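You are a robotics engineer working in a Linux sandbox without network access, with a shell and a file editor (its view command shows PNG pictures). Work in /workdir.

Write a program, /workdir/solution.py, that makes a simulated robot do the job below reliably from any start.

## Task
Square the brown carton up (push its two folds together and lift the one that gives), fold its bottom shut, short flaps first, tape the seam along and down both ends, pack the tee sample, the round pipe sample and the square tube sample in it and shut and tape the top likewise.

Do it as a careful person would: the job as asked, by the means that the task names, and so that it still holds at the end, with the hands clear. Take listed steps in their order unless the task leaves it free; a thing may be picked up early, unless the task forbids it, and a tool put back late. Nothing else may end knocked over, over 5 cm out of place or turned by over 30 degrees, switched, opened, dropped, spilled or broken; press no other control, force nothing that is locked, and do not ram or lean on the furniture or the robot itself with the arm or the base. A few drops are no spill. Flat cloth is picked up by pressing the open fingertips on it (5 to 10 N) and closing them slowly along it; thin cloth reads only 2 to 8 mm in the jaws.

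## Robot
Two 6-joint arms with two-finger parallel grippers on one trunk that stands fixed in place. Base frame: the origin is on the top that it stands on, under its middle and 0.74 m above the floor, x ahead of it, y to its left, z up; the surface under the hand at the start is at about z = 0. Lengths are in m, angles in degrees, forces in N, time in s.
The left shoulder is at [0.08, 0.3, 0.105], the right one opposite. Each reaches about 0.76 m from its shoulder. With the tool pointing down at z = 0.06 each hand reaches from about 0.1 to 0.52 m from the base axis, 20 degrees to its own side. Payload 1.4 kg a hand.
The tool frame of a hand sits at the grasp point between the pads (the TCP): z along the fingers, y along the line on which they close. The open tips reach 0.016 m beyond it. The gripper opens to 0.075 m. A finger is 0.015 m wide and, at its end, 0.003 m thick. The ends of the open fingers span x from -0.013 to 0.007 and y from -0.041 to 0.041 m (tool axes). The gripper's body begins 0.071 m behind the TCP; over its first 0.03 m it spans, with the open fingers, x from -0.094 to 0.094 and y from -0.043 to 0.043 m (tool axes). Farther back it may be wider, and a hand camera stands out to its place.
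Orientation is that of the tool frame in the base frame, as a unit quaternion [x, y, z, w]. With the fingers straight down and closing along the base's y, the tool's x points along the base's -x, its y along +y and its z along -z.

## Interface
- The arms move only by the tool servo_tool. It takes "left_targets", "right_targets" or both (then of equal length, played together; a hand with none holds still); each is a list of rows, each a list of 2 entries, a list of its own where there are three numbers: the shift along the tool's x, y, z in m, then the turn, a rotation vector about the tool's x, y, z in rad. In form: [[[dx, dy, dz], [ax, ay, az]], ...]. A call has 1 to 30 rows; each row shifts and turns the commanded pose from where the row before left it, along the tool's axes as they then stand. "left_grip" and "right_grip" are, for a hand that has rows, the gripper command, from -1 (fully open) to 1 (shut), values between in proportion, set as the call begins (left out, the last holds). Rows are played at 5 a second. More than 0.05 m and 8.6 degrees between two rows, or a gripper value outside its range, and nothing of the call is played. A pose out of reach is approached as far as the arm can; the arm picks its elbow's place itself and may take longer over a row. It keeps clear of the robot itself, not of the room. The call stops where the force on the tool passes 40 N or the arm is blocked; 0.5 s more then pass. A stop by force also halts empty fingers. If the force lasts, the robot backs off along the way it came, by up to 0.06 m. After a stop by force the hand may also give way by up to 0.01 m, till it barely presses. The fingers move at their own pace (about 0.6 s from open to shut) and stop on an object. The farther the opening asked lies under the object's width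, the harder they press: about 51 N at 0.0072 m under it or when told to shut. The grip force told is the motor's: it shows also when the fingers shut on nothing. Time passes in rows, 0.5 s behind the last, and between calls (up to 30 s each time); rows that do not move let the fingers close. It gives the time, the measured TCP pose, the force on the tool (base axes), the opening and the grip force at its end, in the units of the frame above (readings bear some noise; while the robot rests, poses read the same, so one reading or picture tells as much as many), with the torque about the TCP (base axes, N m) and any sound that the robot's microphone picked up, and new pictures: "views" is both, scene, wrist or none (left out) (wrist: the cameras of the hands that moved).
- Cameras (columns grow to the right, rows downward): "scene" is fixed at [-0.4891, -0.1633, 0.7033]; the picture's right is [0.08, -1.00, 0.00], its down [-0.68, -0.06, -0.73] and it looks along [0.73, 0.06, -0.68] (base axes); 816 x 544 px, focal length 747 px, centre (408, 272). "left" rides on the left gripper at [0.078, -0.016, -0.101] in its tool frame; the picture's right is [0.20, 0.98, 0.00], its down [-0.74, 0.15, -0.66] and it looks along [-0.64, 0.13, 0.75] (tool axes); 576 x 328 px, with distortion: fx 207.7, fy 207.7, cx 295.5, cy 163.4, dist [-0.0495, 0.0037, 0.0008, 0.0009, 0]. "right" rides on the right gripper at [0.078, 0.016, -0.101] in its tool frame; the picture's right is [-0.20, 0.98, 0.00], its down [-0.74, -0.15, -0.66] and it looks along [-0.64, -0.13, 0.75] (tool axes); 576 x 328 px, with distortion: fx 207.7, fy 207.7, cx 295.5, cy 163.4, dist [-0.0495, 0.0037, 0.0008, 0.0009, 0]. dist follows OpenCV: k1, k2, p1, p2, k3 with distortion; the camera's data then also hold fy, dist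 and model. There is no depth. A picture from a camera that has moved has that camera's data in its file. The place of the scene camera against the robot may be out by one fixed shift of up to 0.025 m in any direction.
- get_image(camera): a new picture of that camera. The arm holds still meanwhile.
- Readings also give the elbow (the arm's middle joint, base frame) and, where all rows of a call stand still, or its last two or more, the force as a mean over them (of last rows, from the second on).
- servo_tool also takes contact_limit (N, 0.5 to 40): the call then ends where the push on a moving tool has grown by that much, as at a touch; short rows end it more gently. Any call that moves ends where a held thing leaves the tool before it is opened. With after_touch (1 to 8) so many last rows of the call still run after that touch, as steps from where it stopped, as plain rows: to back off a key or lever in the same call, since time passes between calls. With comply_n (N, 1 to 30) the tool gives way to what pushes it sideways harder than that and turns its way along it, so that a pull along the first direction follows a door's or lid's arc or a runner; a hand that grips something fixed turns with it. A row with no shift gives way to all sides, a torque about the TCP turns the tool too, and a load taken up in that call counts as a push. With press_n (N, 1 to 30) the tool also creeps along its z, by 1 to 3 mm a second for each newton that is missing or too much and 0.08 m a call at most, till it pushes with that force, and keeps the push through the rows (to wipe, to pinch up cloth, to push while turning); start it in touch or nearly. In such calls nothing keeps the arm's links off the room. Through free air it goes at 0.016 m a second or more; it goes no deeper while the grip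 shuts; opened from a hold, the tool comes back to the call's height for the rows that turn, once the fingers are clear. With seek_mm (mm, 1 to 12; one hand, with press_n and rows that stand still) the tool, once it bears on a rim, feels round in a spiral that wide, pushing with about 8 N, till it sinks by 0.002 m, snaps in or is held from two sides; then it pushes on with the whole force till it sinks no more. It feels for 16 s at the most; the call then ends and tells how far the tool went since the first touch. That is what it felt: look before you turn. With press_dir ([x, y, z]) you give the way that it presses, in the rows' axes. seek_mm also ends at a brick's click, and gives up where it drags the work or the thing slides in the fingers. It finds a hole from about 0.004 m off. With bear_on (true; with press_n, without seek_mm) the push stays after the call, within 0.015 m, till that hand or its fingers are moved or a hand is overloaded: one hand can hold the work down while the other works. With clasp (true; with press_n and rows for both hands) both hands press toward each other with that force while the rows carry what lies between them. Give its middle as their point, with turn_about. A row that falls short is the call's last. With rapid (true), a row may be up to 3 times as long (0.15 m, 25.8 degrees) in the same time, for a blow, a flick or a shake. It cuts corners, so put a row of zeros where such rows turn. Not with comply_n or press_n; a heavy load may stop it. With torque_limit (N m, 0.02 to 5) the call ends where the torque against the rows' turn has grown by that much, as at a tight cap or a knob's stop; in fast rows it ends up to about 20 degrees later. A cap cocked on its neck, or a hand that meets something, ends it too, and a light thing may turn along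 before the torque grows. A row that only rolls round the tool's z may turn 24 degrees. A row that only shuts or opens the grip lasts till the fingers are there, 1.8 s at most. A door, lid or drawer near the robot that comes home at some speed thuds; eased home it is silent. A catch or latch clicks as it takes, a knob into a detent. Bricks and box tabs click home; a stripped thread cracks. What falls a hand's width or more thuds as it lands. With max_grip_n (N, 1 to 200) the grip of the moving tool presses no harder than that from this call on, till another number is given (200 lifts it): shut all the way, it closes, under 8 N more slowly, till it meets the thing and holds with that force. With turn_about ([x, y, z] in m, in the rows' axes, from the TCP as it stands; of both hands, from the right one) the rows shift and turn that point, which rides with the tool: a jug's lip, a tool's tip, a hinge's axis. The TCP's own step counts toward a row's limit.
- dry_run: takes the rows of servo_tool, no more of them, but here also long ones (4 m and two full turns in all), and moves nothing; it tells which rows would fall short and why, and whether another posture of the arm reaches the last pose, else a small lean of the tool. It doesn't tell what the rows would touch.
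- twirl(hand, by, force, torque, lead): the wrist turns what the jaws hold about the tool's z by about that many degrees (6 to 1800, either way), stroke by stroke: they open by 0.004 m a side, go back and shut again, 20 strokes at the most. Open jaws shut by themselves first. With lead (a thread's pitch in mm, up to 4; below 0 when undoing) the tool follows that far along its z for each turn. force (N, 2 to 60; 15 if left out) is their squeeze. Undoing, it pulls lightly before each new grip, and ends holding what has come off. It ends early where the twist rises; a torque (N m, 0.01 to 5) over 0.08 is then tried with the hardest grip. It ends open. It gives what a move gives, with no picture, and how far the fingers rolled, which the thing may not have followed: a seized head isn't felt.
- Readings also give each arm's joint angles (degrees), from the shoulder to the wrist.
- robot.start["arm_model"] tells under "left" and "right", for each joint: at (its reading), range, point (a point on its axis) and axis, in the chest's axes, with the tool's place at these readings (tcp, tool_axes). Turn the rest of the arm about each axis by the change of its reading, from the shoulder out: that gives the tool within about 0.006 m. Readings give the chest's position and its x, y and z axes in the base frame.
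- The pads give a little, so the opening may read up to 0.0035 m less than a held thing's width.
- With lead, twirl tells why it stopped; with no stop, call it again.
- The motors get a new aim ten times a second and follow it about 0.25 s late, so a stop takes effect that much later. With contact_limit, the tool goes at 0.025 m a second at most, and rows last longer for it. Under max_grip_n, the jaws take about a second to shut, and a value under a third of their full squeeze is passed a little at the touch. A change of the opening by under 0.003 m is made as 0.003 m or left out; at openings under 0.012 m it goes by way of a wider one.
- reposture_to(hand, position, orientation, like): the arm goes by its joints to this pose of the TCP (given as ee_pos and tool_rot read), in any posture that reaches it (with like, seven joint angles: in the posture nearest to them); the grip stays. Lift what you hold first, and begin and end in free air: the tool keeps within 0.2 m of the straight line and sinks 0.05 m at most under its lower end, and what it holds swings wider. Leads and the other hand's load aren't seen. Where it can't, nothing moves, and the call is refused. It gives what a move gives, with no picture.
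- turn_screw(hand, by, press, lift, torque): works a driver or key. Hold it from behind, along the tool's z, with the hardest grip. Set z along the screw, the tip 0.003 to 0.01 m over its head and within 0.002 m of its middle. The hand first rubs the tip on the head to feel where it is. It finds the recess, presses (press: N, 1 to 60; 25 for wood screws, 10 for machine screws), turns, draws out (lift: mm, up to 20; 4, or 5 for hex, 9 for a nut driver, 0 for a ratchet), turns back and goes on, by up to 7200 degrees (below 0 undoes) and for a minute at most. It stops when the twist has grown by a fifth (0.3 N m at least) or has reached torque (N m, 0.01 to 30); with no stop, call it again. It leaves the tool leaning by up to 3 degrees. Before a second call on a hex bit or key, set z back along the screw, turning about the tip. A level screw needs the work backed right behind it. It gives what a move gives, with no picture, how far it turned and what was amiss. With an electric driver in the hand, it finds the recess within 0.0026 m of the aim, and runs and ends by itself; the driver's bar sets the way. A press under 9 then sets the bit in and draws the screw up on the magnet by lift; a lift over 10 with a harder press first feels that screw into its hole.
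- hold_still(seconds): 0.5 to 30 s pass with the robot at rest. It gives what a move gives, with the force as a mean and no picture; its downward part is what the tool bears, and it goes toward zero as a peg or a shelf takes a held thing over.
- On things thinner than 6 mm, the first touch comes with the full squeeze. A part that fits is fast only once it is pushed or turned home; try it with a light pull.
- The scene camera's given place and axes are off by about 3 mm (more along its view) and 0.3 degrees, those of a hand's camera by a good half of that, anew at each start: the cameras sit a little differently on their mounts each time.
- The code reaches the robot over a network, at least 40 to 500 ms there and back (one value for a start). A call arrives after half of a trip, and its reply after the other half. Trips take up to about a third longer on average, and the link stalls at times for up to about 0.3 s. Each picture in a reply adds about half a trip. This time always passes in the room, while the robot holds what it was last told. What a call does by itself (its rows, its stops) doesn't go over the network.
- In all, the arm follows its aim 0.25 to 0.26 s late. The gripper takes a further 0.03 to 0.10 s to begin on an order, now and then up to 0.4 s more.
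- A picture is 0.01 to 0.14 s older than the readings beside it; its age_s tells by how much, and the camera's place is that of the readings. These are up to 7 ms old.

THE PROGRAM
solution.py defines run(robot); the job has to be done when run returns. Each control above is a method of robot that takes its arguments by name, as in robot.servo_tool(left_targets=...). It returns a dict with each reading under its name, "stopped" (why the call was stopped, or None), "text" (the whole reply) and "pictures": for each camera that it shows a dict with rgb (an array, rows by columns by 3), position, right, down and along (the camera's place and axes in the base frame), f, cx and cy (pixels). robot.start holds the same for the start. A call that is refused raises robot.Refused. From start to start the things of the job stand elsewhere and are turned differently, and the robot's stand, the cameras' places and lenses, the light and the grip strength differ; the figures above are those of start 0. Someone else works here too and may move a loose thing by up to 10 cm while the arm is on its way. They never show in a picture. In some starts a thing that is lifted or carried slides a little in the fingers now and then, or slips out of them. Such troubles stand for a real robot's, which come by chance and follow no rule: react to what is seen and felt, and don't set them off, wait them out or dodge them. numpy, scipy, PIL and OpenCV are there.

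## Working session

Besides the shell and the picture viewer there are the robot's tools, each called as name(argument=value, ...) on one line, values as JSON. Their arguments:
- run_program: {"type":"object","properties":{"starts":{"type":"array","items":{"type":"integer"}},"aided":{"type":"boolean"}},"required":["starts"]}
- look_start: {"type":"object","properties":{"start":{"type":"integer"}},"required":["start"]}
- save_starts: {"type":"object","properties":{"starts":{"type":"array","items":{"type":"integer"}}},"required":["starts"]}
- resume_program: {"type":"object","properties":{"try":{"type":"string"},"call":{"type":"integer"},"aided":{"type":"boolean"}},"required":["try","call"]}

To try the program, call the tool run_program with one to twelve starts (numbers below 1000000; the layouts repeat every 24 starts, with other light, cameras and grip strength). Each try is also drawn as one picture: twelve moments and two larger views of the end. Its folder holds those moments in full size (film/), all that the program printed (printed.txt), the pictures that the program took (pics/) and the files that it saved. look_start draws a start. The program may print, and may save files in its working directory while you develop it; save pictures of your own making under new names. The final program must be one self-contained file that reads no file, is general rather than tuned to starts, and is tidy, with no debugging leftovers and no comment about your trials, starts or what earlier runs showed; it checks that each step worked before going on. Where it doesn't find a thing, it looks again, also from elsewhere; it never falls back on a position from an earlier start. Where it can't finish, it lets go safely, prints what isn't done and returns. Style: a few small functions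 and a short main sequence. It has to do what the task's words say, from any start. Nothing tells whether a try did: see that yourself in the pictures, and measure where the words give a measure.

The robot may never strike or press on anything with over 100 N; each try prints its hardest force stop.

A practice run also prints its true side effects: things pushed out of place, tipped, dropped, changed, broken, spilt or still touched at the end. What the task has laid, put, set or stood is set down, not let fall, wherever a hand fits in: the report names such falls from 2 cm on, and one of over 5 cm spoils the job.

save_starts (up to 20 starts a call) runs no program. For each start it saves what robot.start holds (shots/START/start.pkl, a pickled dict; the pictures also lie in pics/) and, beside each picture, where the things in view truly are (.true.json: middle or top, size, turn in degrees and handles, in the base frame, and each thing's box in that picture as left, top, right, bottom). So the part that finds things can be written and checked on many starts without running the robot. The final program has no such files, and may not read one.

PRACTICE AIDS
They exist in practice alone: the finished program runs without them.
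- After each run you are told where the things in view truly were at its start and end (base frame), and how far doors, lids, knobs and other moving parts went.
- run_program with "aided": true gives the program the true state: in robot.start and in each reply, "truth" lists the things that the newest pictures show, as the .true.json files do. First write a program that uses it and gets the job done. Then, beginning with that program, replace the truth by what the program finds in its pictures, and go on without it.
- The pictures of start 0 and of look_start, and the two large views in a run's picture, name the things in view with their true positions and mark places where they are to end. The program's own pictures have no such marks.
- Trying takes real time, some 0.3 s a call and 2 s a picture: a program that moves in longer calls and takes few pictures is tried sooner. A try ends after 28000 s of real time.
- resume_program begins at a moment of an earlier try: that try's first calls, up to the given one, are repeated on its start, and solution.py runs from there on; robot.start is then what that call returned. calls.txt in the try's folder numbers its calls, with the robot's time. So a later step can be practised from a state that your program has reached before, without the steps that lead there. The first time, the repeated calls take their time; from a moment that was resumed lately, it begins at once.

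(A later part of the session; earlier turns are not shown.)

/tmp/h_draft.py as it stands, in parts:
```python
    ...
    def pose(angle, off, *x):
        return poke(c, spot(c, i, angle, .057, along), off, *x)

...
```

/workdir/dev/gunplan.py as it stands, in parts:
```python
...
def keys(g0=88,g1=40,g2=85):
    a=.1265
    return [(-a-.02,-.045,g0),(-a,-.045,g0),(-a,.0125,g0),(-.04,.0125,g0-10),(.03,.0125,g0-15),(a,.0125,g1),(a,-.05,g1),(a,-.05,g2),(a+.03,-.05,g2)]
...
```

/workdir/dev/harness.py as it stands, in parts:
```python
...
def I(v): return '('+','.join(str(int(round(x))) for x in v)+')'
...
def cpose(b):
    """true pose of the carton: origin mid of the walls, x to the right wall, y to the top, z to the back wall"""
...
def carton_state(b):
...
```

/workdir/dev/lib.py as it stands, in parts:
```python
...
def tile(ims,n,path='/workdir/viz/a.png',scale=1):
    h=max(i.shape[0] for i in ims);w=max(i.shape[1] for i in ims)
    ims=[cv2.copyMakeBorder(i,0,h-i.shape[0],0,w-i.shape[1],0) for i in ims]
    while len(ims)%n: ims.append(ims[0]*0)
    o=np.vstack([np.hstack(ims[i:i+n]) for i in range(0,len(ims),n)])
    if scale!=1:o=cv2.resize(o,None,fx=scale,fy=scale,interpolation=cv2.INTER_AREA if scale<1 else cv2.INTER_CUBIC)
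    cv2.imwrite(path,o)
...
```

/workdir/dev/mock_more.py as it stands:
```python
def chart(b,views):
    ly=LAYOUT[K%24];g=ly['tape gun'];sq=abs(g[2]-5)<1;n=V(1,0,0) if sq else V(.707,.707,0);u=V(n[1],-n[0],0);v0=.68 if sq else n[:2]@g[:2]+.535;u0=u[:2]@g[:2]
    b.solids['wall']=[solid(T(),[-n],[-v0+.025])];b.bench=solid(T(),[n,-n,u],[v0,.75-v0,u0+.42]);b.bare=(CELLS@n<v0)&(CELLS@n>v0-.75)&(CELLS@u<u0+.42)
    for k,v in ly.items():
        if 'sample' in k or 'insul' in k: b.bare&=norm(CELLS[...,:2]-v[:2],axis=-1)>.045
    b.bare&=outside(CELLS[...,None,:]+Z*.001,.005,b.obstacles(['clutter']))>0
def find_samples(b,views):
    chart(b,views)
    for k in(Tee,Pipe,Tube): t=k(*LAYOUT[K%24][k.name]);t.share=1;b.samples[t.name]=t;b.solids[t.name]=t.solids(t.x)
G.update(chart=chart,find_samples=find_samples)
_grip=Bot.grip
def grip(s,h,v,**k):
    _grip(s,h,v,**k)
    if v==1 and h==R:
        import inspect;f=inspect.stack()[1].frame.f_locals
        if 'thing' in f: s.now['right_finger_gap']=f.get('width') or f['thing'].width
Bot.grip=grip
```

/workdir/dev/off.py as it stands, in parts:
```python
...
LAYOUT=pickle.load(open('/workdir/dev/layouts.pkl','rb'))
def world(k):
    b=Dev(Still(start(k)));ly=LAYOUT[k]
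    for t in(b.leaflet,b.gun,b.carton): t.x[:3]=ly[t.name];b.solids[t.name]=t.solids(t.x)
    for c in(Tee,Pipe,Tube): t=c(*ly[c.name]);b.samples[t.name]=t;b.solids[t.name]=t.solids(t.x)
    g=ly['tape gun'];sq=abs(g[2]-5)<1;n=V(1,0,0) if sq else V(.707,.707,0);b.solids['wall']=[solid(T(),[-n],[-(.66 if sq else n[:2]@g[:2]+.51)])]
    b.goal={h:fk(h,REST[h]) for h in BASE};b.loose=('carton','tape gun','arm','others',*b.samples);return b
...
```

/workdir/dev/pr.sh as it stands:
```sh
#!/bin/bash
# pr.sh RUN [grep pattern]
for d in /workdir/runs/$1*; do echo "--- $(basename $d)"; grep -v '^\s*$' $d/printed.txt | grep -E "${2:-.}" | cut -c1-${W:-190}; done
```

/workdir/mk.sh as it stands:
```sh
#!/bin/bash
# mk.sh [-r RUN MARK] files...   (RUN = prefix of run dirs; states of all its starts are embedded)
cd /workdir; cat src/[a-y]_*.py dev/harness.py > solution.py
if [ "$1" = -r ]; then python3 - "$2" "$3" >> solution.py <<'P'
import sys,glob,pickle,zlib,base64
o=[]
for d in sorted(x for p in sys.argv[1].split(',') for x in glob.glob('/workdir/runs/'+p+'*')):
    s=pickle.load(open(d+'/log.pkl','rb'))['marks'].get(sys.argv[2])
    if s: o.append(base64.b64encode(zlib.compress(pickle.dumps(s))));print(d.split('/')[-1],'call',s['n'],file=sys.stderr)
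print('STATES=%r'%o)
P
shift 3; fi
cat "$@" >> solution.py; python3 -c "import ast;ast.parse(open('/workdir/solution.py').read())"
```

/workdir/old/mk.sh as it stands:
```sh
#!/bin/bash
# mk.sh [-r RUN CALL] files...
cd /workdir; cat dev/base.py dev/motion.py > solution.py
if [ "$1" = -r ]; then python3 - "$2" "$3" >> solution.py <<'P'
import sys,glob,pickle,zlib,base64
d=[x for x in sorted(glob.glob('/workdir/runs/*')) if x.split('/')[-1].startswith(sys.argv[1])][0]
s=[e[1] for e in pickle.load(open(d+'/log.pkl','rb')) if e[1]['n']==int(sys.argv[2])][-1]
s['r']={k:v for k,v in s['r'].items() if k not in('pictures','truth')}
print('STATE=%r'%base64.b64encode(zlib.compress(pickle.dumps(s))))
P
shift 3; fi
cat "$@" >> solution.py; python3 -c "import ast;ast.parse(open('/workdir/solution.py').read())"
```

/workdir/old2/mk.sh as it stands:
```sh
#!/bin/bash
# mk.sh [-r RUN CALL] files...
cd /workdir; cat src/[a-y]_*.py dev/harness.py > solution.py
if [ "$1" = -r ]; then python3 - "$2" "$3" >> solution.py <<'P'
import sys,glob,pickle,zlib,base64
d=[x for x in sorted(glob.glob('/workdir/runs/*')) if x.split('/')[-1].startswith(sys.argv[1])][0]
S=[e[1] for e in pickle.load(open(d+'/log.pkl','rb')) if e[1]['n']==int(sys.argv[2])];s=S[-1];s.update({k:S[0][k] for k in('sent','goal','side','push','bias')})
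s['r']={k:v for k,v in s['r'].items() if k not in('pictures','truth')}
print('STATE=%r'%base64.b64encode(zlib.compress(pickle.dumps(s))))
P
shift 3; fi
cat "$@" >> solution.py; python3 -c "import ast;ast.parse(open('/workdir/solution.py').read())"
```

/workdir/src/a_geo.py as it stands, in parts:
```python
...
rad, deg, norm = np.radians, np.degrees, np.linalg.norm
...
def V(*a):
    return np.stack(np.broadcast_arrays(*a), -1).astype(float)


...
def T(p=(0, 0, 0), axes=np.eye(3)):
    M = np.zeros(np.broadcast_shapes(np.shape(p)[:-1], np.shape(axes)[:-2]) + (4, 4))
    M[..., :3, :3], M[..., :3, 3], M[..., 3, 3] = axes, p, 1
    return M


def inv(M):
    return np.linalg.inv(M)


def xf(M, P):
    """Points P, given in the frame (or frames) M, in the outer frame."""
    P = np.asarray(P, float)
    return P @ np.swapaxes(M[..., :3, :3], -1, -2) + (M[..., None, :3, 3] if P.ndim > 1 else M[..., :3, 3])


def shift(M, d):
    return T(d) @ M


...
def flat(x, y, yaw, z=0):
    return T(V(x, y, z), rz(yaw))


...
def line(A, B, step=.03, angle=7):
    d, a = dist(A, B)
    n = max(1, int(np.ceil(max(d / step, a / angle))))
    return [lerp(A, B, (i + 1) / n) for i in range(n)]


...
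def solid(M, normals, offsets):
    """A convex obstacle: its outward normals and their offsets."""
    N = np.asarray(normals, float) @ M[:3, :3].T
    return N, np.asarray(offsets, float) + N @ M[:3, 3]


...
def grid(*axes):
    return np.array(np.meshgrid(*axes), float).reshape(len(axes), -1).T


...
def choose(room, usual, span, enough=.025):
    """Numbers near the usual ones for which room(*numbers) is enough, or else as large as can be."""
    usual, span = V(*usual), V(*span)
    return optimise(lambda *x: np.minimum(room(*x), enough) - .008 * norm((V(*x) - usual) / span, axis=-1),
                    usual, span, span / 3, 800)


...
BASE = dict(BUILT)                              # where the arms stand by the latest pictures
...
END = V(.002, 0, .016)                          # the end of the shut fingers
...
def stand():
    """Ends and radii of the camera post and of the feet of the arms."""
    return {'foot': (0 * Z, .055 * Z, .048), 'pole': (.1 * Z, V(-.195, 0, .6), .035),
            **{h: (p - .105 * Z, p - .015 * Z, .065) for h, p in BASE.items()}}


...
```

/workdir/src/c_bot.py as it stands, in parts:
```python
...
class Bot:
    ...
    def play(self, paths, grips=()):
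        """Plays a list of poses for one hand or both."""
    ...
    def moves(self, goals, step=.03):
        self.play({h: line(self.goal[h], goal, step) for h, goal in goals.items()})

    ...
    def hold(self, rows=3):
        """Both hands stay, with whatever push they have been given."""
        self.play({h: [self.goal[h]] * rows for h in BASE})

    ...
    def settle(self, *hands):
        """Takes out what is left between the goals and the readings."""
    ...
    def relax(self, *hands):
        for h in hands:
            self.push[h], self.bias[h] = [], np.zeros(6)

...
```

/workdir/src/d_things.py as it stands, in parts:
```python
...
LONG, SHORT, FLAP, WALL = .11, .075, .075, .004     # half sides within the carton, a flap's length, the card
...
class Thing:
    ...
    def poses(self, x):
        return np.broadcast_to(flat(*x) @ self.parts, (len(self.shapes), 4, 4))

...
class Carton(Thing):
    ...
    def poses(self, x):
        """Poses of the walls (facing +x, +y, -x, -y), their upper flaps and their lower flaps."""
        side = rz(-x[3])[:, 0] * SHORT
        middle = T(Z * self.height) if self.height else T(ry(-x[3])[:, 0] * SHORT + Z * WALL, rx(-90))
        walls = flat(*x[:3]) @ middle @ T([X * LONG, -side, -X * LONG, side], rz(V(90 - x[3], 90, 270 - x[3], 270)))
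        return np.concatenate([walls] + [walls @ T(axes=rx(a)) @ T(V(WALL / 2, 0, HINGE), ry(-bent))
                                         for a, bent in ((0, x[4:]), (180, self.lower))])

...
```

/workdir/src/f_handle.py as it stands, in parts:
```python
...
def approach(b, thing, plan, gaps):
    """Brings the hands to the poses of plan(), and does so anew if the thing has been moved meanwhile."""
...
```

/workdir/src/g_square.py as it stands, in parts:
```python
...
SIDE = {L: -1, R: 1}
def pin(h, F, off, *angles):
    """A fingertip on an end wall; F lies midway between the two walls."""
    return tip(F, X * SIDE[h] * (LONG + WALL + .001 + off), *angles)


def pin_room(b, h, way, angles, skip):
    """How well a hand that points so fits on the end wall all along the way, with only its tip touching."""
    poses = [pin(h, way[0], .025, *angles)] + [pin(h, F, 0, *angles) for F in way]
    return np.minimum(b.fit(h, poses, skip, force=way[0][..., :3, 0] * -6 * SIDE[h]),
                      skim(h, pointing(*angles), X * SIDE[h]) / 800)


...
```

```bash
cd /workdir && ls runs/068_start12 runs/068_start12/film; dev/pr.sh 068_start12 | tail -70
```

```text
runs/068_start12:
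calls.txt
film
film.png
log.pkl
pics
printed.txt
solution.py

runs/068_start12/film:
00_0s.png
01_26s.png
02_53s.png
03_80s.png
04_108s.png
05_123s.png
06_145s.png
07_179s.png
08_216s.png
09_279s.png
10_322s.png
11_347s.png
--- 068_start12
#0 find leaflet 3v 0.62 (470,21,-44)  err (4,4)(-1)
#7 find carton 6v 0.85 (192,-137,-73,4,0,0,-1,-1)  err (4,4)(-1,2)
#7 find leaflet 6v 0.64 (465,18,-43)  err (0,1)(0)
#17 find carton 5v 0.91 (188,-142,-73,3,0,0,-1,-2)  err (0,-1)(-1,1)
#17 find tape gun 11v 0.77 (471,-483,51)  err (0,-3)(1)
#17 find leaflet 8v 0.70 (466,15,-43)  err (1,-2)(0)
#ID (765,-310,0) [('tee', 0.84, '(764,-298,94)')]
#ID (765,-550,0) [('tee', 0.84, '(764,-298,94)')]
#ID (690,-465,0) [('tee', 0.84, '(764,-298,94)'), ('squ', 0.85, '(681,-456,71)')]
#ID (580,-840,0) [('tee', 0.84, '(764,-298,94)'), ('squ', 0.85, '(681,-456,71)')]
#ID (925,-565,0) [('tee', 0.84, '(764,-298,94)'), ('squ', 0.85, '(681,-456,71)')]
#ID (755,-130,0) [('tee', 0.84, '(764,-298,94)'), ('squ', 0.85, '(681,-456,71)'), ('rou', 0.76, '(750,-122,-2)')]
== survey @31 t73 W2.0 C(211,-213,6)(-72,0,0)
place (268,-198) -61
turn (259,-179) -64
#35 find tape gun 3v 0.70 (471,-484,49)  err (0,-4)(-1)
spot tape gun (550,-411,46) 0.001
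#61 find tape gun 3v 0.61 (559,-419,43)  err (2,-5)(2)
== clear @61 t108 W2.0 C(211,-213,6)(-72,0,0)
#66 find carton 3v 0.92 (187,-141,-72,1,0,0,-1,-1)  err (-1,1)(0,-1)
   dry every row is in reach
#89 find carton 3v 0.86 (264,-198,-63,3,0,1,0,0)  err (-2,-1)(0,1)
#94 find carton 3v 0.92 (265,-196,-63,2,0,1,1,0)  err (-1,1)(0,0)
#139 find carton 3v 0.69 (267,-194,-65,42,0,1,1,1) g2 err (-1,1)(0,0)
#144 find carton 3v 0.83 (267,-192,-65,41,0,1,2,1)  err (-1,3)(0,-1)
#156 lean46 |r p(336,-353,128) e(-5,4,2) a(1,1,0) F(6,-6,3) g75 |l p(222,-79,11) e(1,0,-1) a(0,0,0) F(1,2,8) g0 W49.0 T1/-0/?/0 C(288,-238,60)(-65,0,0)
#157 lean55 |r p(324,-333,141) e(-9,8,0) a(2,2,0) F(0,-2,-4) g75 |l p(222,-79,11) e(1,0,-1) a(0,0,0) F(0,0,9) g0 W60.1 T1/-0/?/0 C(282,-228,69)(-66,0,0)
#158 lean70 |r p(310,-301,161) e(-9,9,2) a(2,2,0) F(5,-5,3) g75 |l p(222,-79,11) e(1,0,-1) a(0,0,0) F(0,1,8) g0 W74.4 T1/-0/?/0 C(275,-212,79)(-65,-1,1)
#159 lean82 |r p(300,-279,163) e(-7,4,-1) a(1,1,0) F(6,-5,5) g75 |l p(222,-79,11) e(1,0,-1) a(0,0,0) F(1,2,9) g0 W85.4 T1/-0/?/0 C(269,-200,81)(-66,0,0)
#160 lean89 |r p(293,-270,159) e(-7,-1,-6) a(-1,2,0) F(5,-5,8) g75 |l p(222,-79,11) e(1,0,-1) a(0,0,1) F(1,1,8) g0 W90.7 T2/-0/?/0 C(266,-195,79)(-66,0,0)
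#161 lean93 |r p(291,-266,158) e(-5,-6,-7) a(-1,1,0) F(4,-6,16) g75 |l p(222,-79,11) e(1,0,-1) a(0,0,1) F(0,2,8) g0 W92.8 T6/-0/?/0 C(265,-192,79)(-66,0,0)
#164 lean102 |r p(283,-247,155) e(-4,-6,-7) a(-2,1,0) F(3,-1,13) g75 |l p(132,76,339) e(0,3,2) a(-1,0,0) F(2,0,-5) g0 W101.8 T1/-0/?/0 C(260,-182,77)(-66,0,0)
#165 lean115 |r p(271,-220,146) e(-4,-5,-5) a(-2,1,1) F(4,-2,8) g75 |l p(132,76,339) e(0,3,2) a(-1,0,0) F(1,0,-4) g0 W115.2 T1/-0/?/0 C(254,-167,71)(-66,0,0)
#166 lean130 |r p(260,-196,127) e(-4,-5,-4) a(-2,0,0) F(5,-2,6) g75 |l p(132,76,339) e(0,3,2) a(-1,0,0) F(1,0,-5) g0 W129.5 T1/-0/?/0 C(247,-152,62)(-66,0,0)
#167 lean142 |r p(255,-185,116) e(-2,-7,8) a(-1,-1,0) F(4,-6,14) g75 |l p(132,76,340) e(0,3,2) a(-1,0,0) F(1,0,-4) g0 W135.0 T1/-0/?/0 C(245,-144,56)(-66,0,0)
#169 held |r p(255,-184,116) e(-2,-6,8) a(-1,-1,0) F(2,-5,13) g75 W135.0 T1/-0/?/0 C(246,-143,56)(-67,0,0)
#174 find carton 3v 0.76 (267,-182,-66,92,0,1,2,1) g0 err (1,2)(0,-1)
== square @174 t265 W92.6 T1/-0/?/0 C(265,-181,79)(-66,0,0)
#pins {'left': ('(0,21,0)', 0.021), 'right': ('(127,30,28)', 0.008)}
#179 find carton 3v 0.84 (266,-184,-66,93,1,-1,0,1)  err (0,0)(0,1)
#185 pin |l p(191,-80,79) e(1,-3,6) a(-1,-1,0) F(-5,10,0) g0 |r p(283,-310,73) e(-2,1,-1) a(0,1,0) F(3,-7,-1) g0 W81.1 T1/-0/0/0 C(267,-188,78)(-66,0,0)
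#186 pin |l p(181,-79,79) e(1,-5,6) a(-2,-1,0) F(1,-1,-1) g0 |r p(279,-306,73) e(-2,-1,-2) a(0,0,0) F(4,-9,-1) g0 W80.7 T1/-0/0/0 C(262,-185,78)(-65,0,0)
#187 pin |l p(221,-68,196) e(5,-11,17) a(-4,-2,0) F(-2,-1,-5) g0 |r p(300,-270,187) e(-17,18,6) a(5,6,0) F(-2,-1,-4) g0 W76.0 B0/1/1/0 T1/-0/1/0 C(249,-146,76)(-53,0,0)
#192 find carton 3v 0.81 (238,-130,-53,75,1,-1,0,2) g1 err (0,1)(0,-1)
== stood @192 t292 W76.0 B0/1/1/0 T1/-0/?/0 C(249,-146,76)(-53,0,0)
#pins {'left': ('(0,20,0)', 0.024), 'right': ('(133,30,-171)', 0.018)}
#197 find carton 3v 0.83 (238,-131,-53,76,0,0,-1,1)  err (0,0)(0,0)
#203 pin |l p(162,-29,80) e(1,-2,3) a(-1,0,0) F(-4,8,-1) g0 |r p(303,-237,75) e(-1,1,-1) a(0,0,0) F(5,-9,-2) g0 W76.9 B0/1/1/0 T1/-0/1/0 C(238,-132,77)(-53,0,0)
#204 pin |l p(229,-102,84) e(2,-1,7) a(-2,0,0) F(-5,9,0) g0 |r p(380,-302,80) e(-2,1,3) a(-1,-1,1) F(-2,5,0) g0 W70.1 B0/1/1/0 T1/-0/1/0 C(308,-200,78)(-50,-2,0)
#209 find carton 3v 0.83 (292,-184,-50,72,-2,-1,-1,0)  err (0,-1)(0,0)
#pins {'left': ('(0,20,0)', 0.024), 'right': ('(132,29,-170)', 0.017)}
#214 find carton 3v 0.82 (292,-183,-50,72,-1,0,-1,0)  err (0,-1)(0,0)
#220 pin |l p(211,-88,83) e(2,-4,6) a(-1,-1,0) F(-5,9,0) g0 |r p(365,-285,75) e(1,1,-1) a(0,0,0) F(6,-9,-3) g0 W73.0 B0/1/1/0 T1/-0/1/0 C(293,-183,75)(-50,0,0)
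#221 pin |l p(229,-104,85) e(2,-3,8) a(-2,-1,0) F(-6,9,1) g0 |r p(382,-301,81) e(0,2,5) a(-1,-1,1) F(-2,5,0) g0 W69.3 B0/1/1/0 T1/-0/1/0 C(310,-199,78)(-50,-2,0)
#226 find carton 3v 0.81 (294,-182,-50,71,-2,0,-1,0)  err (0,-2)(0,0)
#pins {'left': ('(0,20,0)', 0.024), 'right': ('(133,30,-171)', 0.018)}
#231 find carton 3v 0.81 (294,-181,-50,71,-1,0,-1,0)  err (0,-1)(0,0)
#237 pin |l p(213,-86,85) e(2,-5,7) a(-2,0,0) F(-5,9,1) g0 |r p(365,-283,74) e(1,1,-2) a(0,0,0) F(5,-8,-2) g0 W72.2 B0/1/1/0 T1/-0/1/0 C(294,-181,75)(-51,0,0)
#238 pin |l p(228,-105,85) e(1,-4,7) a(-2,0,0) F(-5,10,0) g0 |r p(381,-302,80) e(0,1,4) a(-1,-2,1) F(-2,4,0) g0 W69.7 B0/1/1/0 T1/-0/1/0 C(309,-199,78)(-51,-2,0)
#243 find carton 3v 0.81 (295,-183,-51,71,-2,0,-1,0)  err (1,-2)(0,0)
== station @243 t347 W71.3 B0/1/1/0 T1/-0/1/0 C(309,-199,75)(-51,0,0)
== end @243 t347 W71.3 B0/1/1/0 T1/-0/1/0 C(309,-199,75)(-51,0,0)
```

View /workdir/start0/pics/000_scene.png

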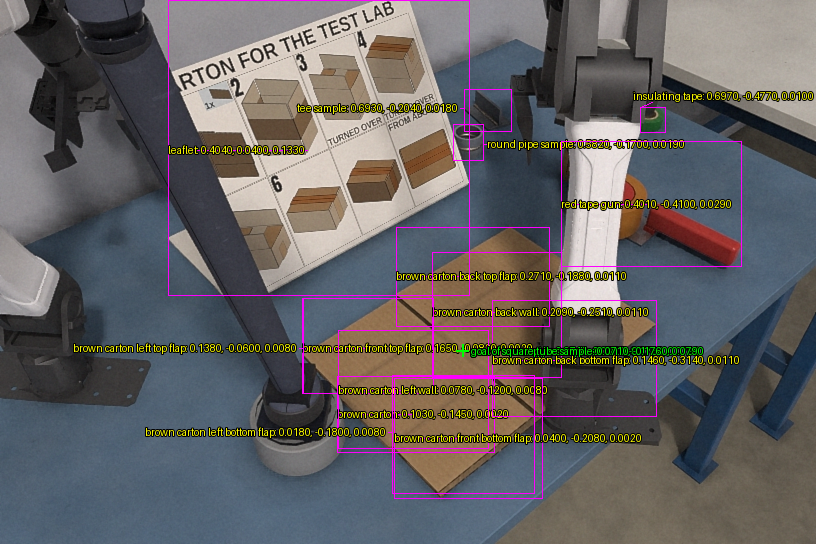

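```bash
cd /workdir && cat dev/off.py dev/lib.py dev/vis.py; cat > dev/top.py <<'E'
# top(b,extra) -> picture from above of a world; extra = list of (points Nx3, colour)
def top(b,extra=(),tag='',s=330):
    im=np.full((int(1.25*s),int(1.3*s),3),255,np.uint8);px=lambda P:np.int32(np.c_[(.4-np.asarray(P)[:,1])*s,(1.05-np.asarray(P)[:,0])*s])
    G=grid(np.arange(-.2,1.05,.004),np.arange(-.9,.4,.004),[0]);on=(G@b.bench[0].T<b.bench[1]).all(1)
    for p in px(G[on]): cv2.circle(im,tuple(map(int,p)),1,(215,225,245),-1)
    def hull(P,c,w=-1):
        h=cv2.convexHull(px(P));cv2.fillConvexPoly(im,h,c) if w<0 else cv2.polylines(im,[h],True,c,w)
    for t,c in [(b.leaflet,(150,150,150)),(b.carton,(210,170,110)),(b.gun,(220,50,50))]+[(t,(60,60,60)) for t in b.samples.values()]:
        for sh,M in zip(t.shapes,t.poses(t.x)): hull(xf(M,sh.points),c)
    for k,(a,z,r) in stand().items():
        if k!='pole': cv2.circle(im,tuple(map(int,px([a])[0])),int(r*s),(0,0,0),2)
    for P,c in extra: hull(P,c,1)
    cv2.putText(im,tag,(4,16),0,.5,(0,0,0),1);return im
def rect(M,lo,hi): return xf(M,grid(*zip(lo[:2],hi[:2]),[0]))
E
```

```text
exec(open('/workdir/dev/vis.py').read())
LAYOUT=pickle.load(open('/workdir/dev/layouts.pkl','rb'))
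def world(k):
    b=Dev(Still(start(k)));ly=LAYOUT[k]
    for t in(b.leaflet,b.gun,b.carton): t.x[:3]=ly[t.name];b.solids[t.name]=t.solids(t.x)
    for c in(Tee,Pipe,Tube): t=c(*ly[c.name]);b.samples[t.name]=t;b.solids[t.name]=t.solids(t.x)
    g=ly['tape gun'];sq=abs(g[2]-5)<1;n=V(1,0,0) if sq else V(.707,.707,0);b.solids['wall']=[solid(T(),[-n],[-(.66 if sq else n[:2]@g[:2]+.51)])]
    b.goal={h:fk(h,REST[h]) for h in BASE};b.loose=('carton','tape gun','arm','others',*b.samples);return b
def why(b,h,M,skip=(),gap=0):
    q,m=ik(h,M);P,r,s,e=b.balls(h,q,gap);r=r.copy();d={k:v.min() for k,v in off_stand(P,r).items() if k!=h}
    d['own']=np.minimum(off_stand(P,r)[h],to_segment(P,s,e)-.039-r)[:-11].min()-.005;r[:2]-=.03;d['table']=(P[:,2]-r).min()+.008
    d.update({k:outside(P,r,v) for k,v in b.solids.items() if k not in skip});k=min(d,key=d.get)
    return f'{I(q)} m{m:.0f} {k} {d[k]*1000:.0f}'
import sys,json,os,glob,pickle,time
for f in sorted(glob.glob('/workdir/src/[a-y]_*.py')): exec(open(f).read())
np.set_printoptions(precision=4,suppress=True,linewidth=200)
def I(v): return '('+','.join(str(int(round(x))) for x in v)+')'
def start(s): return pickle.load(open(f'/workdir/shots/{s}/start.pkl','rb'))
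def things(s,c): return {t['name']:t for t in json.load(open(f'/workdir/shots/{s}/pics/000_{c}.true.json'))['things']}
def truth(s): return {**things(s,'scene'),**things(s,'left'),**things(s,'right')}
def loadpic(path):
    p={k:(np.array(v) if isinstance(v,list) else v) for k,v in json.load(open(path[:-4]+'.json')).items()}
    p['rgb']=cv2.imread(path)[:,:,::-1].copy();return p
def tile(ims,n,path='/workdir/viz/a.png',scale=1):
    h=max(i.shape[0] for i in ims);w=max(i.shape[1] for i in ims)
    ims=[cv2.copyMakeBorder(i,0,h-i.shape[0],0,w-i.shape[1],0) for i in ims]
    while len(ims)%n: ims.append(ims[0]*0)
    o=np.vstack([np.hstack(ims[i:i+n]) for i in range(0,len(ims),n)])
    if scale!=1:o=cv2.resize(o,None,fx=scale,fy=scale,interpolation=cv2.INTER_AREA if scale<1 else cv2.INTER_CUBIC)
    cv2.imwrite(path,o)
LAY=[s for s in range(24) if s!=21]
def campose(p): return T(p['position'],Rotation.from_matrix(np.stack([p['right'],p['down'],p['along']],1)).as_matrix())
def proj(pic,K,P):
    P=xf(inv(K),P);x=P[...,0]/P[...,2];y=P[...,1]/P[...,2]
    if 'dist' in pic:
        k1,k2,p1,p2,k3=pic['dist'];r=x*x+y*y;f=1+k1*r+k2*r*r+k3*r**3
        x,y=x*f+2*p1*x*y+p2*(r+2*x*x),y*f+p1*(r+2*y*y)+2*p2*x*y
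    return np.stack([pic['f']*x+pic['cx'],pic.get('fy',pic['f'])*y+pic['cy']],-1)
exec(open('/workdir/dev/lib.py').read())
exec(open('/workdir/dev/harness.py').read())
class Still:
    def __init__(s,r): s.start=r
def load(run): return pickle.load(open(sorted(glob.glob(f'/workdir/runs/{run}*'))[0]+'/log.pkl','rb'))
def revive(snap,fix=None):
    b=Dev(Still(snap['r']),dict(snap));b._seen=snap['seen']
    if fix is not None: b.fix=fix
    return b
def review(e,fix=None,tints=None):
    n,name,p,snap=e;b=revive(snap,fix)
    if tints: b.tints=tints
    v=Job.view(b,name,dict(p,rgb=cv2.imdecode(p['rgb'],1)));v.n=n;return v
PAL=np.uint8([(200,100,0),(60,120,170),(0,160,255),(0,0,255),(0,255,0),(220,220,220)])
def draw(v,things,zoom=1,crop=False):
    im=np.uint8(255*np.clip(v.rgb[:,:,::-1]/255,0,1)**.8).copy();im[v.robot<9]=im[v.robot<9]*.7
    im=cv2.resize(im,None,fx=zoom,fy=zoom,interpolation=cv2.INTER_CUBIC)
    for t in things:
        keep,mine,uv,out=outline(v,t.shapes,t.poses(t.x))
        if len(keep):
            off,ok=borders(v,uv,out,mine,4)
            for p,o,k in zip(uv,off,ok): cv2.circle(im,tuple(np.int32(((p+.5)*zoom-.5)*8)),10,(0,255,0) if k and abs(o)<2 else (0,0,255),-1,16,3)
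    if crop: t=things[0];c=v.pixels(marks(t.shapes,t.poses(t.x)).mean(0))*zoom;im=cv2.getRectSubPix(im,crop,(int(c[0]),int(c[1])))
    cv2.putText(im,f'{v.n}{v.name[0]}',(3,16),0,.6,(0,255,255),2);return im
```

```bash
cd /workdir && python3 - <<'E'
import re
s=open('dev/off.py').read()
s=s.replace("    b.goal={h:fk","    u=V(n[1],-n[0],0);v0=.68 if sq else n[:2]@g[:2]+.535;b.bench=solid(T(),[n,-n,u],[v0,.75-v0,u[:2]@g[:2]+.42])\n    b.goal={h:fk")
s+="exec(open('/workdir/dev/top.py').read())\n"
open('dev/off.py','w').write(s)
E
cat > /tmp/t1.py <<'E'
exec(open('/workdir/dev/off.py').read())
ims=[]
for k in LAY:
    b=world(k);ims.append(top(b,[(rect(flat(.335,-.265,-81),(-.114,-.126),(.114,.126)),(0,150,0))],str(k),s=230)[:,:,::-1])
tile(ims,6)
print({k:list(LAYOUT[0].keys()) for k in [0]})
E
python3 /tmp/t1.py
```

```text
{0: ['tee sample', 'round pipe sample', 'square tube sample', 'tape gun', 'leaflet', 'insulating tape', 'carton']}
```

View /workdir/viz/a.png

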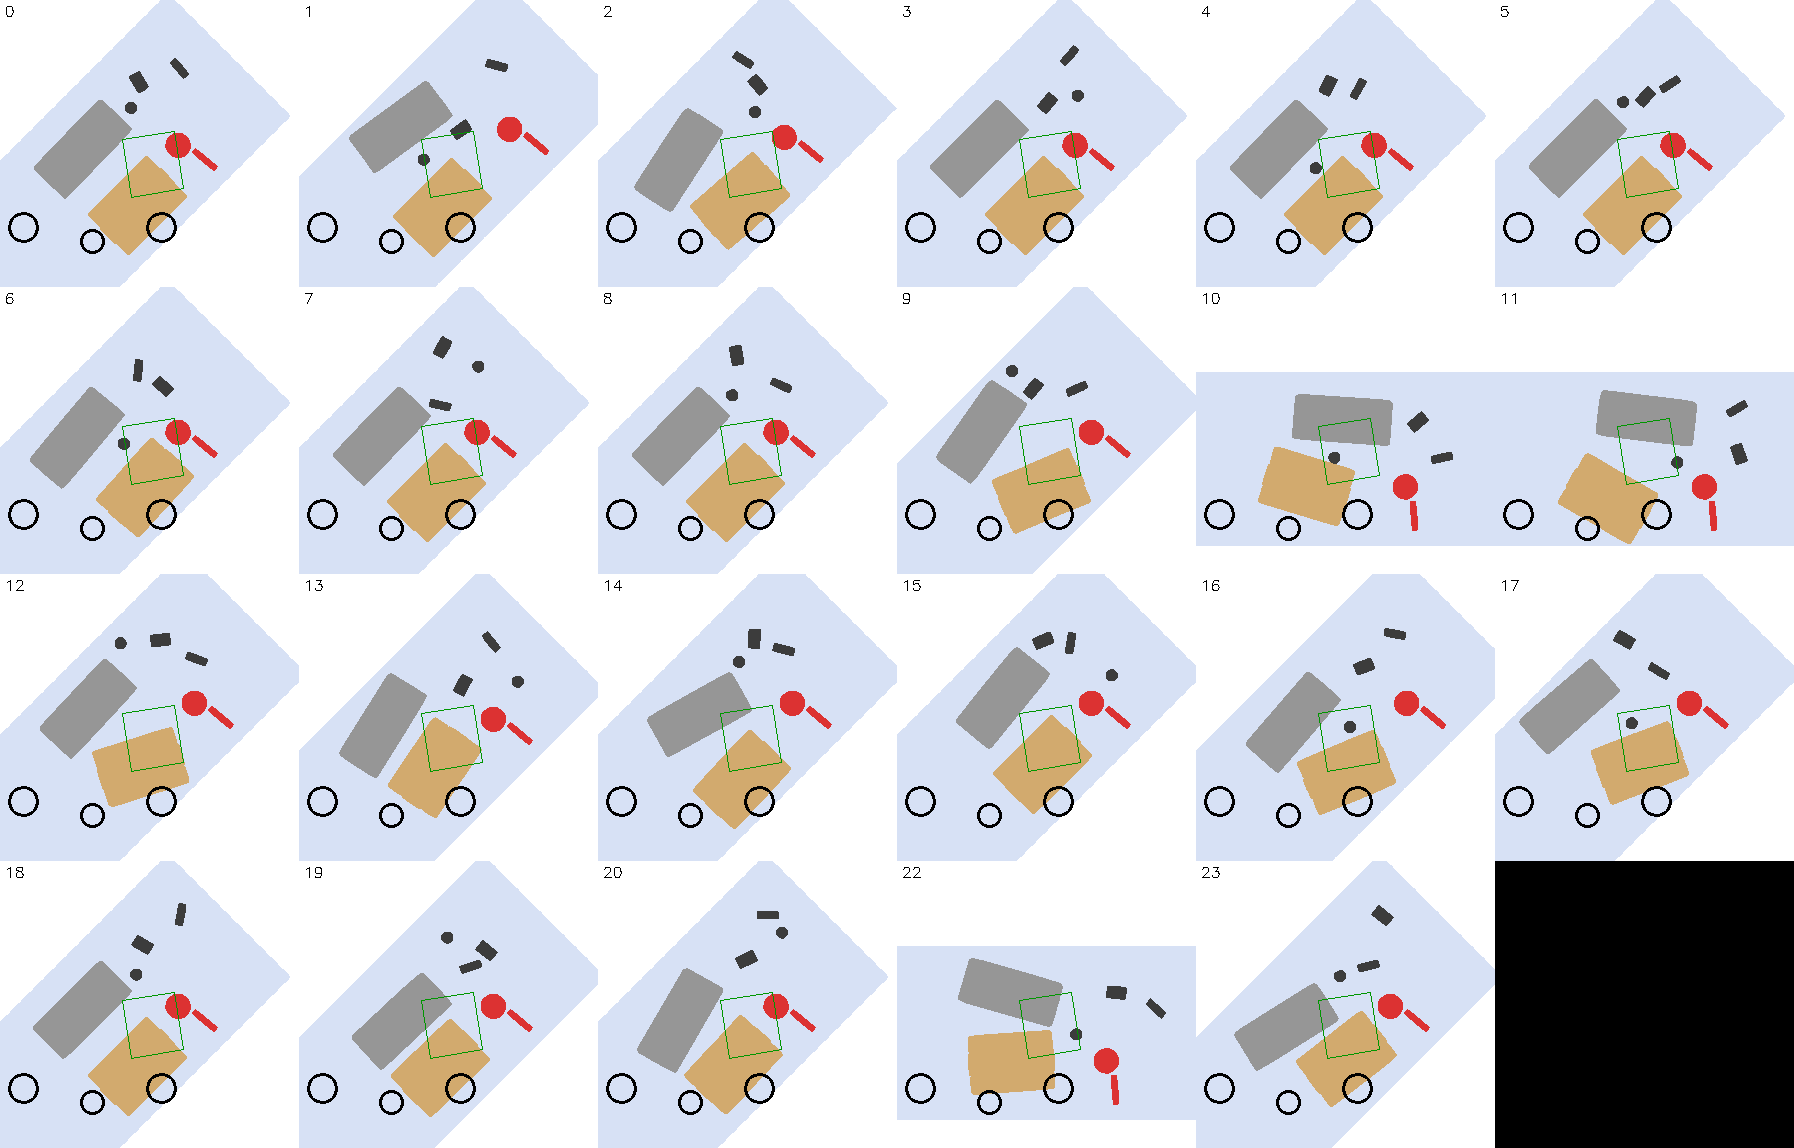

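```bash
cd /workdir && cat > dev/j3.py <<'E'
def tips(b,tag):
    M=None if 'MOCK' in globals() or not b._seen else cpose(b)
    if M is not None: print(f'#{b.n}',tag,carton_state(b).split('B')[0].split('T')[0],carton_state(b).split('C')[-1],'tips',*[I(xf(inv(M)@b.pose(h),END)*1000) for h in BASE],'e',*[I(M[:3,:3].T@(b.pose(h)-b.goal[h])[:3,3]*1000) for h in BASE])
def job(b):
    P=flat(.265,-.19,-66);force=5;dz=.005
    y0,z0=-.035,.07
    def course(): return [b.carton.pose@T((0,y0,z0))]+[P@T((0,y,z)) for y,z in((y0,z0),(y0+.005,.09),(y0+.01,.11),(y0+.02,.13),(y0+.03,.15),(y0+.04,.165),(y0+.05,.175),(y0+.06,.18),(y0+.065,.168),(y0+.07,.158))]
    def plan():
        way=course()
        for h,usual in((L,(0,20,0)),(R,(135,25,0))): angles[h]=choose(lambda *x:pin_room(b,h,way,x,('carton','arm')),usual,(45,40,180),.02)
        print('#pins',{h:I(a) for h,a in angles.items()})
        return {h:at(h,way[0],.025) for h in BASE}
    at=lambda h,F,off:pin(h,shift(F,Z*dz*SIDE[h]),off,*angles[h])
    angles={};approach(b,b.carton,plan,{L:0,R:0});way=course()
    b.moves({h:at(h,way[0],.015) for h in BASE});b.settle(L,R);tips(b,'pre')
    b.moves({h:at(h,way[0],0) for h in BASE},.008);tips(b,'in')
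    for F,G in zip([way[0]]+way,way):
        b.push={h:[(-SIDE[h]*G[:3,0]*force,END)] for h in BASE}
        b.play({h:[at(h,M,0) for M in line(F,G,.008,2)+[G]*2] for h in BASE});tips(b,str(round(G[2,3]*1000)))
        if norm(xf(b.pose(L),END)-xf(b.pose(R),END))<2*LONG-.02: break
    b.relax(L,R);b.hold(2);b.moves({h:at(h,G,.025) for h in BASE},.008);tips(b,'out')
E
./mk.sh -r 068_start12 square dev/j3.py && python3 dev/mock.py 12
```

```text
START 12 5s068_start12 call 174
```

resume_program(try="068_start12", call=174, aided=true)

```text
start 12: the program ran to its end; ended at 295 s after 19 calls; force stops 0; side effects: none; picture: runs/069_start12/film.png
truly, at the start (base frame, m): tee sample middle [0.763, -0.298, 0.018], turned 95.0 degrees; brown carton inside top [0.145, -0.155, 0.079], turned -72.0 degrees; round pipe sample middle [0.749, -0.124, 0.019], turned 77.0 degrees; square tube sample middle [0.68, -0.454, 0.015], turned -110.0 degrees; brown carton back top flap middle [0.318, -0.257, 0.011], turned to 0.0 degrees (shut 90.0, open 0.0); brown carton back wall middle [0.233, -0.284, 0.011], turned to 178.0 degrees (shut 90.0, open 0.0); red tape gun middle [0.471, -0.48, 0.029], turned 50.0 degrees; leaflet middle [0.466, 0.017, 0.133], turned -43.0 degrees; brown carton front top flap middle [0.273, -0.114, 0.002], turned to 0.0 degrees (shut 90.0, open 0.0); brown carton back bottom flap middle [0.149, -0.311, 0.011], turned to 0.0 degrees (shut 90.0, open 0.0); brown carton left top flap middle [0.258, -0.082, 0.008], turned to 0.0 degrees (shut 90.0, open 0.0); brown carton left wall middle [0.177, -0.108, 0.008], turned to 2.0 degrees (shut 90.0, open 0.0); brown carton front bottom flap middle [0.103, -0.168, 0.002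], turned to 0.0 degrees (shut 90.0, open 0.0); brown carton left bottom flap middle [0.096, -0.133, 0.008], turned to 0.0 degrees (shut 90.0, open 0.0)
truly, at the end (base frame, m): brown carton middle [0.259, -0.14, 0.002], turned -64.0 degrees; tee sample middle [0.763, -0.298, 0.018], turned 95.0 degrees; round pipe sample middle [0.749, -0.124, 0.019], turned 77.0 degrees; square tube sample middle [0.68, -0.454, 0.015], turned -110.0 degrees; brown carton left wall middle [0.216, -0.054, 0.077], turned to 77.8 degrees (shut 90.0, open 0.0); brown carton left top flap middle [0.293, -0.017, 0.077], turned to 1.0 degrees (shut 90.0, open 0.0); brown carton left bottom flap middle [0.14, -0.091, 0.077], turned to 0.0 degrees (shut 90.0, open 0.0); brown carton right wall middle [0.316, -0.254, 0.077], turned to 77.8 degrees (shut 90.0, open 0.0); brown carton back wall middle [0.273, -0.168, 0.152], turned to 102.2 degrees (shut 90.0, open 0.0); brown carton right bottom flap middle [0.24, -0.291, 0.077], turned to 0.8 degrees (shut 90.0, open 0.0); brown carton back top flap middle [0.353, -0.128, 0.152], turned to 0.0 degrees (shut 90.0, open 0.0); brown carton back bottom flap middle [0.194, -0.207, 0.152], turned to 0.0 degrees (shut 90.0, open 0.0); brown carton right top flap middle [0.392, -0.216, 0.076], turned to -0.0 degrees (shut 90.0, open 0.0); brown carton front top flap middle [0.339, -0.1, 0.002], turned to 0.3 degrees (shut 90.0, open 0.0); brown carton front bottom flap middle [0.18, -0.179, 0.002], turned to 0.4 degrees (shut 90.0, open 0.0); leaflet middle [0.465, 0.017, 0.133], turned -43.0 degrees
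truly, parts that move: brown carton back top flap turns from 90 (shut) to 0 (open) degrees: 0 at the start, 0 to 0 on the way, 0 at the end; brown carton back wall turns from 90 (shut) to 0 (open) degrees: 178 at the start, 45 to 178 on the way, 102.2 at the end; brown carton front top flap turns from 90 (shut) to 0 (open) degrees: 0 at the start, 0 to 0.3 on the way, 0.3 at the end; brown carton back bottom flap turns from 90 (shut) to 0 (open) degrees: 0 at the start, 0 to 0 on the way, 0 at the end; brown carton left top flap turns from 90 (shut) to 0 (open) degrees: 0 at the start, 0 to 5.5 on the way, 1 at the end; brown carton left wall turns from 90 (shut) to 0 (open) degrees: 2 at the start, 2 to 135 on the way, 77.8 at the end; brown carton front bottom flap turns from 90 (shut) to 0 (open) degrees: 0 at the start, 0 to 0.4 on the way, 0.4 at the end; brown carton left bottom flap turns from 90 (shut) to 0 (open) degrees: 0 at the start, 0 to 0 on the way, 0 at the end
```

```bash
cd /workdir && dev/pr.sh 069
```

```text
--- 069_start12
#pins {'left': '(0,20,0)', 'right': '(124,27,25)'}
#179 find carton 3v 0.83 (266,-184,-66,93,1,0,1,1)  err (0,0)(0,1)
#182 pre W92.6  (265,-181,79)(-66,0,0) tips (-126,-36,-13) (133,-35,-3) e (1,0,1) (-1,0,1)
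#183 in W90.2  (266,-184,79)(-66,0,0) tips (-116,-35,-16) (115,-36,-4) e (-1,1,-2) (0,-1,0)
#184 70 W88.5  (267,-186,79)(-66,0,0) tips (-115,-35,-12) (112,-36,-5) e (1,1,2) (-2,-1,-1)
#185 70 W86.8  (267,-191,80)(-67,-1,0) tips (-116,-36,-11) (112,-36,-5) e (1,1,3) (-1,0,1)
#186 90 W74.5  (268,-190,89)(-66,-6,0) tips (-110,-34,15) (111,-35,-5) e (6,-1,6) (-3,-2,1)
#187 110 W65.6  (267,-184,99)(-65,-12,0) tips (-97,-29,38) (110,-35,-4) e (10,-1,9) (-9,-4,4)
#188 130 W63.0  (269,-178,109)(-64,-17,0) tips (-86,-19,54) (111,-34,-3) e (12,0,7) (-14,-6,7)
#189 150 W63.9  (273,-174,113)(-62,-19,0) tips (-76,-12,71) (116,-33,9) e (12,-1,6) (-15,-6,8)
#190 165 W77.8  (266,-154,77)(-64,0,0) tips (-72,-8,97) (128,-22,99) e (10,0,13) (-18,-5,5)
#191 175 W77.8  (266,-154,77)(-64,0,0) tips (-71,3,107) (127,-12,108) e (11,0,13) (-20,-4,4)
#193 out W77.8  (266,-154,77)(-64,0,0) tips (-106,4,93) (170,-8,104) e (1,0,0) (-2,1,1)
== end @193 t295 W77.8 B0/1/0/0 T1/-0/0/0 C(266,-154,77)(-64,0,0)
```

```bash
cd /workdir && python3 - <<'E'
s=open('dev/j3.py').read()
s=s.replace("""        for h,usual in((L,(0,20,0)),(R,(135,25,0))): angles[h]=choose(lambda *x:pin_room(b,h,way,x,('carton','arm')),usual,(45,40,180),.02)""",
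"""        for h,usual,span in((L,(0,18,-90),(8,15,15)),(R,(135,25,0),(45,40,180))): angles[h]=choose(lambda *x:pin_room(b,h,way,x,('carton','arm')),usual,span,.02)""")
s=s.replace("{h:I(a) for h,a in angles.items()}","{h:(I(a),round(float(pin_room(b,h,way,a,('carton','arm'))),3)) for h,a in angles.items()}")
open('dev/j3.py','w').write(s)
E
./mk.sh -r 068_start12 square dev/j3.py && python3 dev/mock.py 12 v
```

```text
START 12 5s
  #pins {'left': ('(-2,24,-95)', 0.02), 'right': ('(124,27,25)', 0.006)}
  == end @191 t292 068_start12 call 174
```

resume_program(try="068_start12", call=174, aided=true)

```text
start 12: the program ran to its end; ended at 301 s after 23 calls; force stops 0; side effects: lab carton back is still touched; picture: runs/070_start12/film.png
truly, at the start (base frame, m): tee sample middle [0.763, -0.298, 0.018], turned 95.0 degrees; brown carton inside top [0.145, -0.155, 0.079], turned -72.0 degrees; round pipe sample middle [0.749, -0.124, 0.019], turned 77.0 degrees; square tube sample middle [0.68, -0.454, 0.015], turned -110.0 degrees; brown carton back top flap middle [0.318, -0.257, 0.011], turned to 0.0 degrees (shut 90.0, open 0.0); brown carton back wall middle [0.233, -0.284, 0.011], turned to 178.0 degrees (shut 90.0, open 0.0); red tape gun middle [0.471, -0.48, 0.029], turned 50.0 degrees; leaflet middle [0.466, 0.017, 0.133], turned -43.0 degrees; brown carton front top flap middle [0.273, -0.114, 0.002], turned to 0.0 degrees (shut 90.0, open 0.0); brown carton back bottom flap middle [0.149, -0.311, 0.011], turned to 0.0 degrees (shut 90.0, open 0.0); brown carton left top flap middle [0.258, -0.082, 0.008], turned to 0.0 degrees (shut 90.0, open 0.0); brown carton left wall middle [0.177, -0.108, 0.008], turned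 to 2.0 degrees (shut 90.0, open 0.0); brown carton front bottom flap middle [0.103, -0.168, 0.002], turned to 0.0 degrees (shut 90.0, open 0.0); brown carton left bottom flap middle [0.096, -0.133, 0.008], turned to 0.0 degrees (shut 90.0, open 0.0)
truly, at the end (base frame, m): brown carton middle [0.261, -0.14, 0.002], turned -65.0 degrees; tee sample middle [0.763, -0.298, 0.018], turned 95.0 degrees; round pipe sample middle [0.749, -0.124, 0.019], turned 77.0 degrees; square tube sample middle [0.68, -0.454, 0.015], turned -110.0 degrees; brown carton left wall middle [0.217, -0.047, 0.078], turned to 83.3 degrees (shut 90.0, open 0.0); brown carton left top flap middle [0.294, -0.011, 0.078], turned to 1.0 degrees (shut 90.0, open 0.0); brown carton right wall middle [0.313, -0.249, 0.078], turned to 83.3 degrees (shut 90.0, open 0.0); brown carton back wall middle [0.269, -0.155, 0.154], turned to 96.7 degrees (shut 90.0, open 0.0); brown carton left bottom flap middle [0.14, -0.083, 0.078], turned to 0.0 degrees (shut 90.0, open 0.0); brown carton back top flap middle [0.349, -0.117, 0.154], turned to 0.0 degrees (shut 90.0, open 0.0); brown carton right top flap middle [0.39, -0.213, 0.078], turned to -0.0 degrees (shut 90.0, open 0.0); brown carton right bottom flap middle [0.236, -0.285, 0.078], turned to -0.0 degrees (shut 90.0, open 0.0); brown carton back bottom flap middle [0.188, -0.193, 0.154], turned to 0.0 degrees (shut 90.0, open 0.0); brown carton front bottom flap middle [0.181, -0.178, 0.002], turned to 0.3 degrees (shut 90.0, open 0.0); leaflet middle [0.465, 0.017, 0.133], turned -43.0 degrees; red tape gun middle [0.557, -0.414, 0.029], turned 41.0 degrees
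truly, parts that move: brown carton back top flap turns from 90 (shut) to 0 (open) degrees: 0 at the start, 0 to 0 on the way, 0 at the end; brown carton back wall turns from 90 (shut) to 0 (open) degrees: 178 at the start, 87.4 to 178 on the way, 96.7 at the end; brown carton front top flap turns from 90 (shut) to 0 (open) degrees: 0 at the start, 0 to 0 on the way, 0 at the end; brown carton back bottom flap turns from 90 (shut) to 0 (open) degrees: 0 at the start, 0 to 0 on the way, 0 at the end; brown carton left top flap turns from 90 (shut) to 0 (open) degrees: 0 at the start, 0 to 1 on the way, 1 at the end; brown carton left wall turns from 90 (shut) to 0 (open) degrees: 2 at the start, 2 to 92.6 on the way, 83.3 at the end; brown carton front bottom flap turns from 90 (shut) to 0 (open) degrees: 0 at the start, 0 to 0.4 on the way, 0.3 at the end; brown carton left bottom flap turns from 90 (shut) to 0 (open) degrees: 0 at the start, 0 to 0 on the way, 0 at the end
```

```bash
cd /workdir && dev/pr.sh 070
```

```text
--- 070_start12
#pins {'left': ('(-2,24,-95)', 0.02), 'right': ('(124,27,25)', 0.006)}
   dry every row is in reach
#180 find carton 3v 0.83 (265,-184,-66,93,1,1,2,1)  err (-1,0)(0,0)
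#183 pre W92.6  (265,-181,79)(-66,0,0) tips (-127,-36,-13) (133,-35,-3) e (1,0,1) (0,0,0)
#184 in W90.2  (266,-184,79)(-66,0,0) tips (-115,-36,-12) (115,-36,-4) e (0,0,1) (0,0,0)
#185 70 W89.2  (266,-185,79)(-66,0,0) tips (-115,-34,-11) (111,-37,-5) e (2,1,3) (-2,-2,-1)
#186 70 W89.3  (267,-190,80)(-66,-1,0) tips (-115,-38,-11) (112,-37,-5) e (1,0,3) (-2,-1,2)
#187 90 W85.5  (269,-189,90)(-66,-6,0) tips (-114,-33,5) (111,-36,-3) e (1,1,-2) (-4,-2,2)
#188 110 W67.9  (271,-184,99)(-67,-11,0) tips (-100,-32,37) (110,-36,-4) e (8,2,9) (-9,-5,3)
#189 130 W63.8  (273,-178,109)(-65,-17,0) tips (-87,-21,54) (110,-35,-4) e (11,3,8) (-14,-6,7)
#190 150 W63.6  (275,-174,115)(-63,-20,0) tips (-77,-12,72) (115,-33,6) e (11,3,7) (-16,-6,10)
#191 165 W78.6  (268,-153,77)(-65,0,0) tips (-75,-6,93) (127,-22,98) e (8,4,10) (-20,-6,5)
#192 175 W78.6  (268,-153,77)(-65,0,0) tips (-74,4,102) (126,-11,108) e (8,4,8) (-21,-6,5)
#193 180 W78.6  (268,-153,77)(-65,0,0) tips (-74,14,107) (125,-2,115) e (8,4,9) (-21,-6,7)
#194 168 W78.6  (268,-153,77)(-65,0,0) tips (-75,19,99) (126,3,104) e (7,4,13) (-21,-7,7)
#195 158 W78.6  (268,-153,77)(-65,0,0) tips (-74,24,92) (126,8,94) e (8,4,15) (-21,-6,8)
#197 out W83.3  (265,-148,78)(-65,0,0) tips (-97,22,81) (177,13,86) e (3,2,5) (-2,0,1)
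== end @197 t301 W83.3 T1/-0/?/0 C(265,-148,78)(-65,0,0)
```

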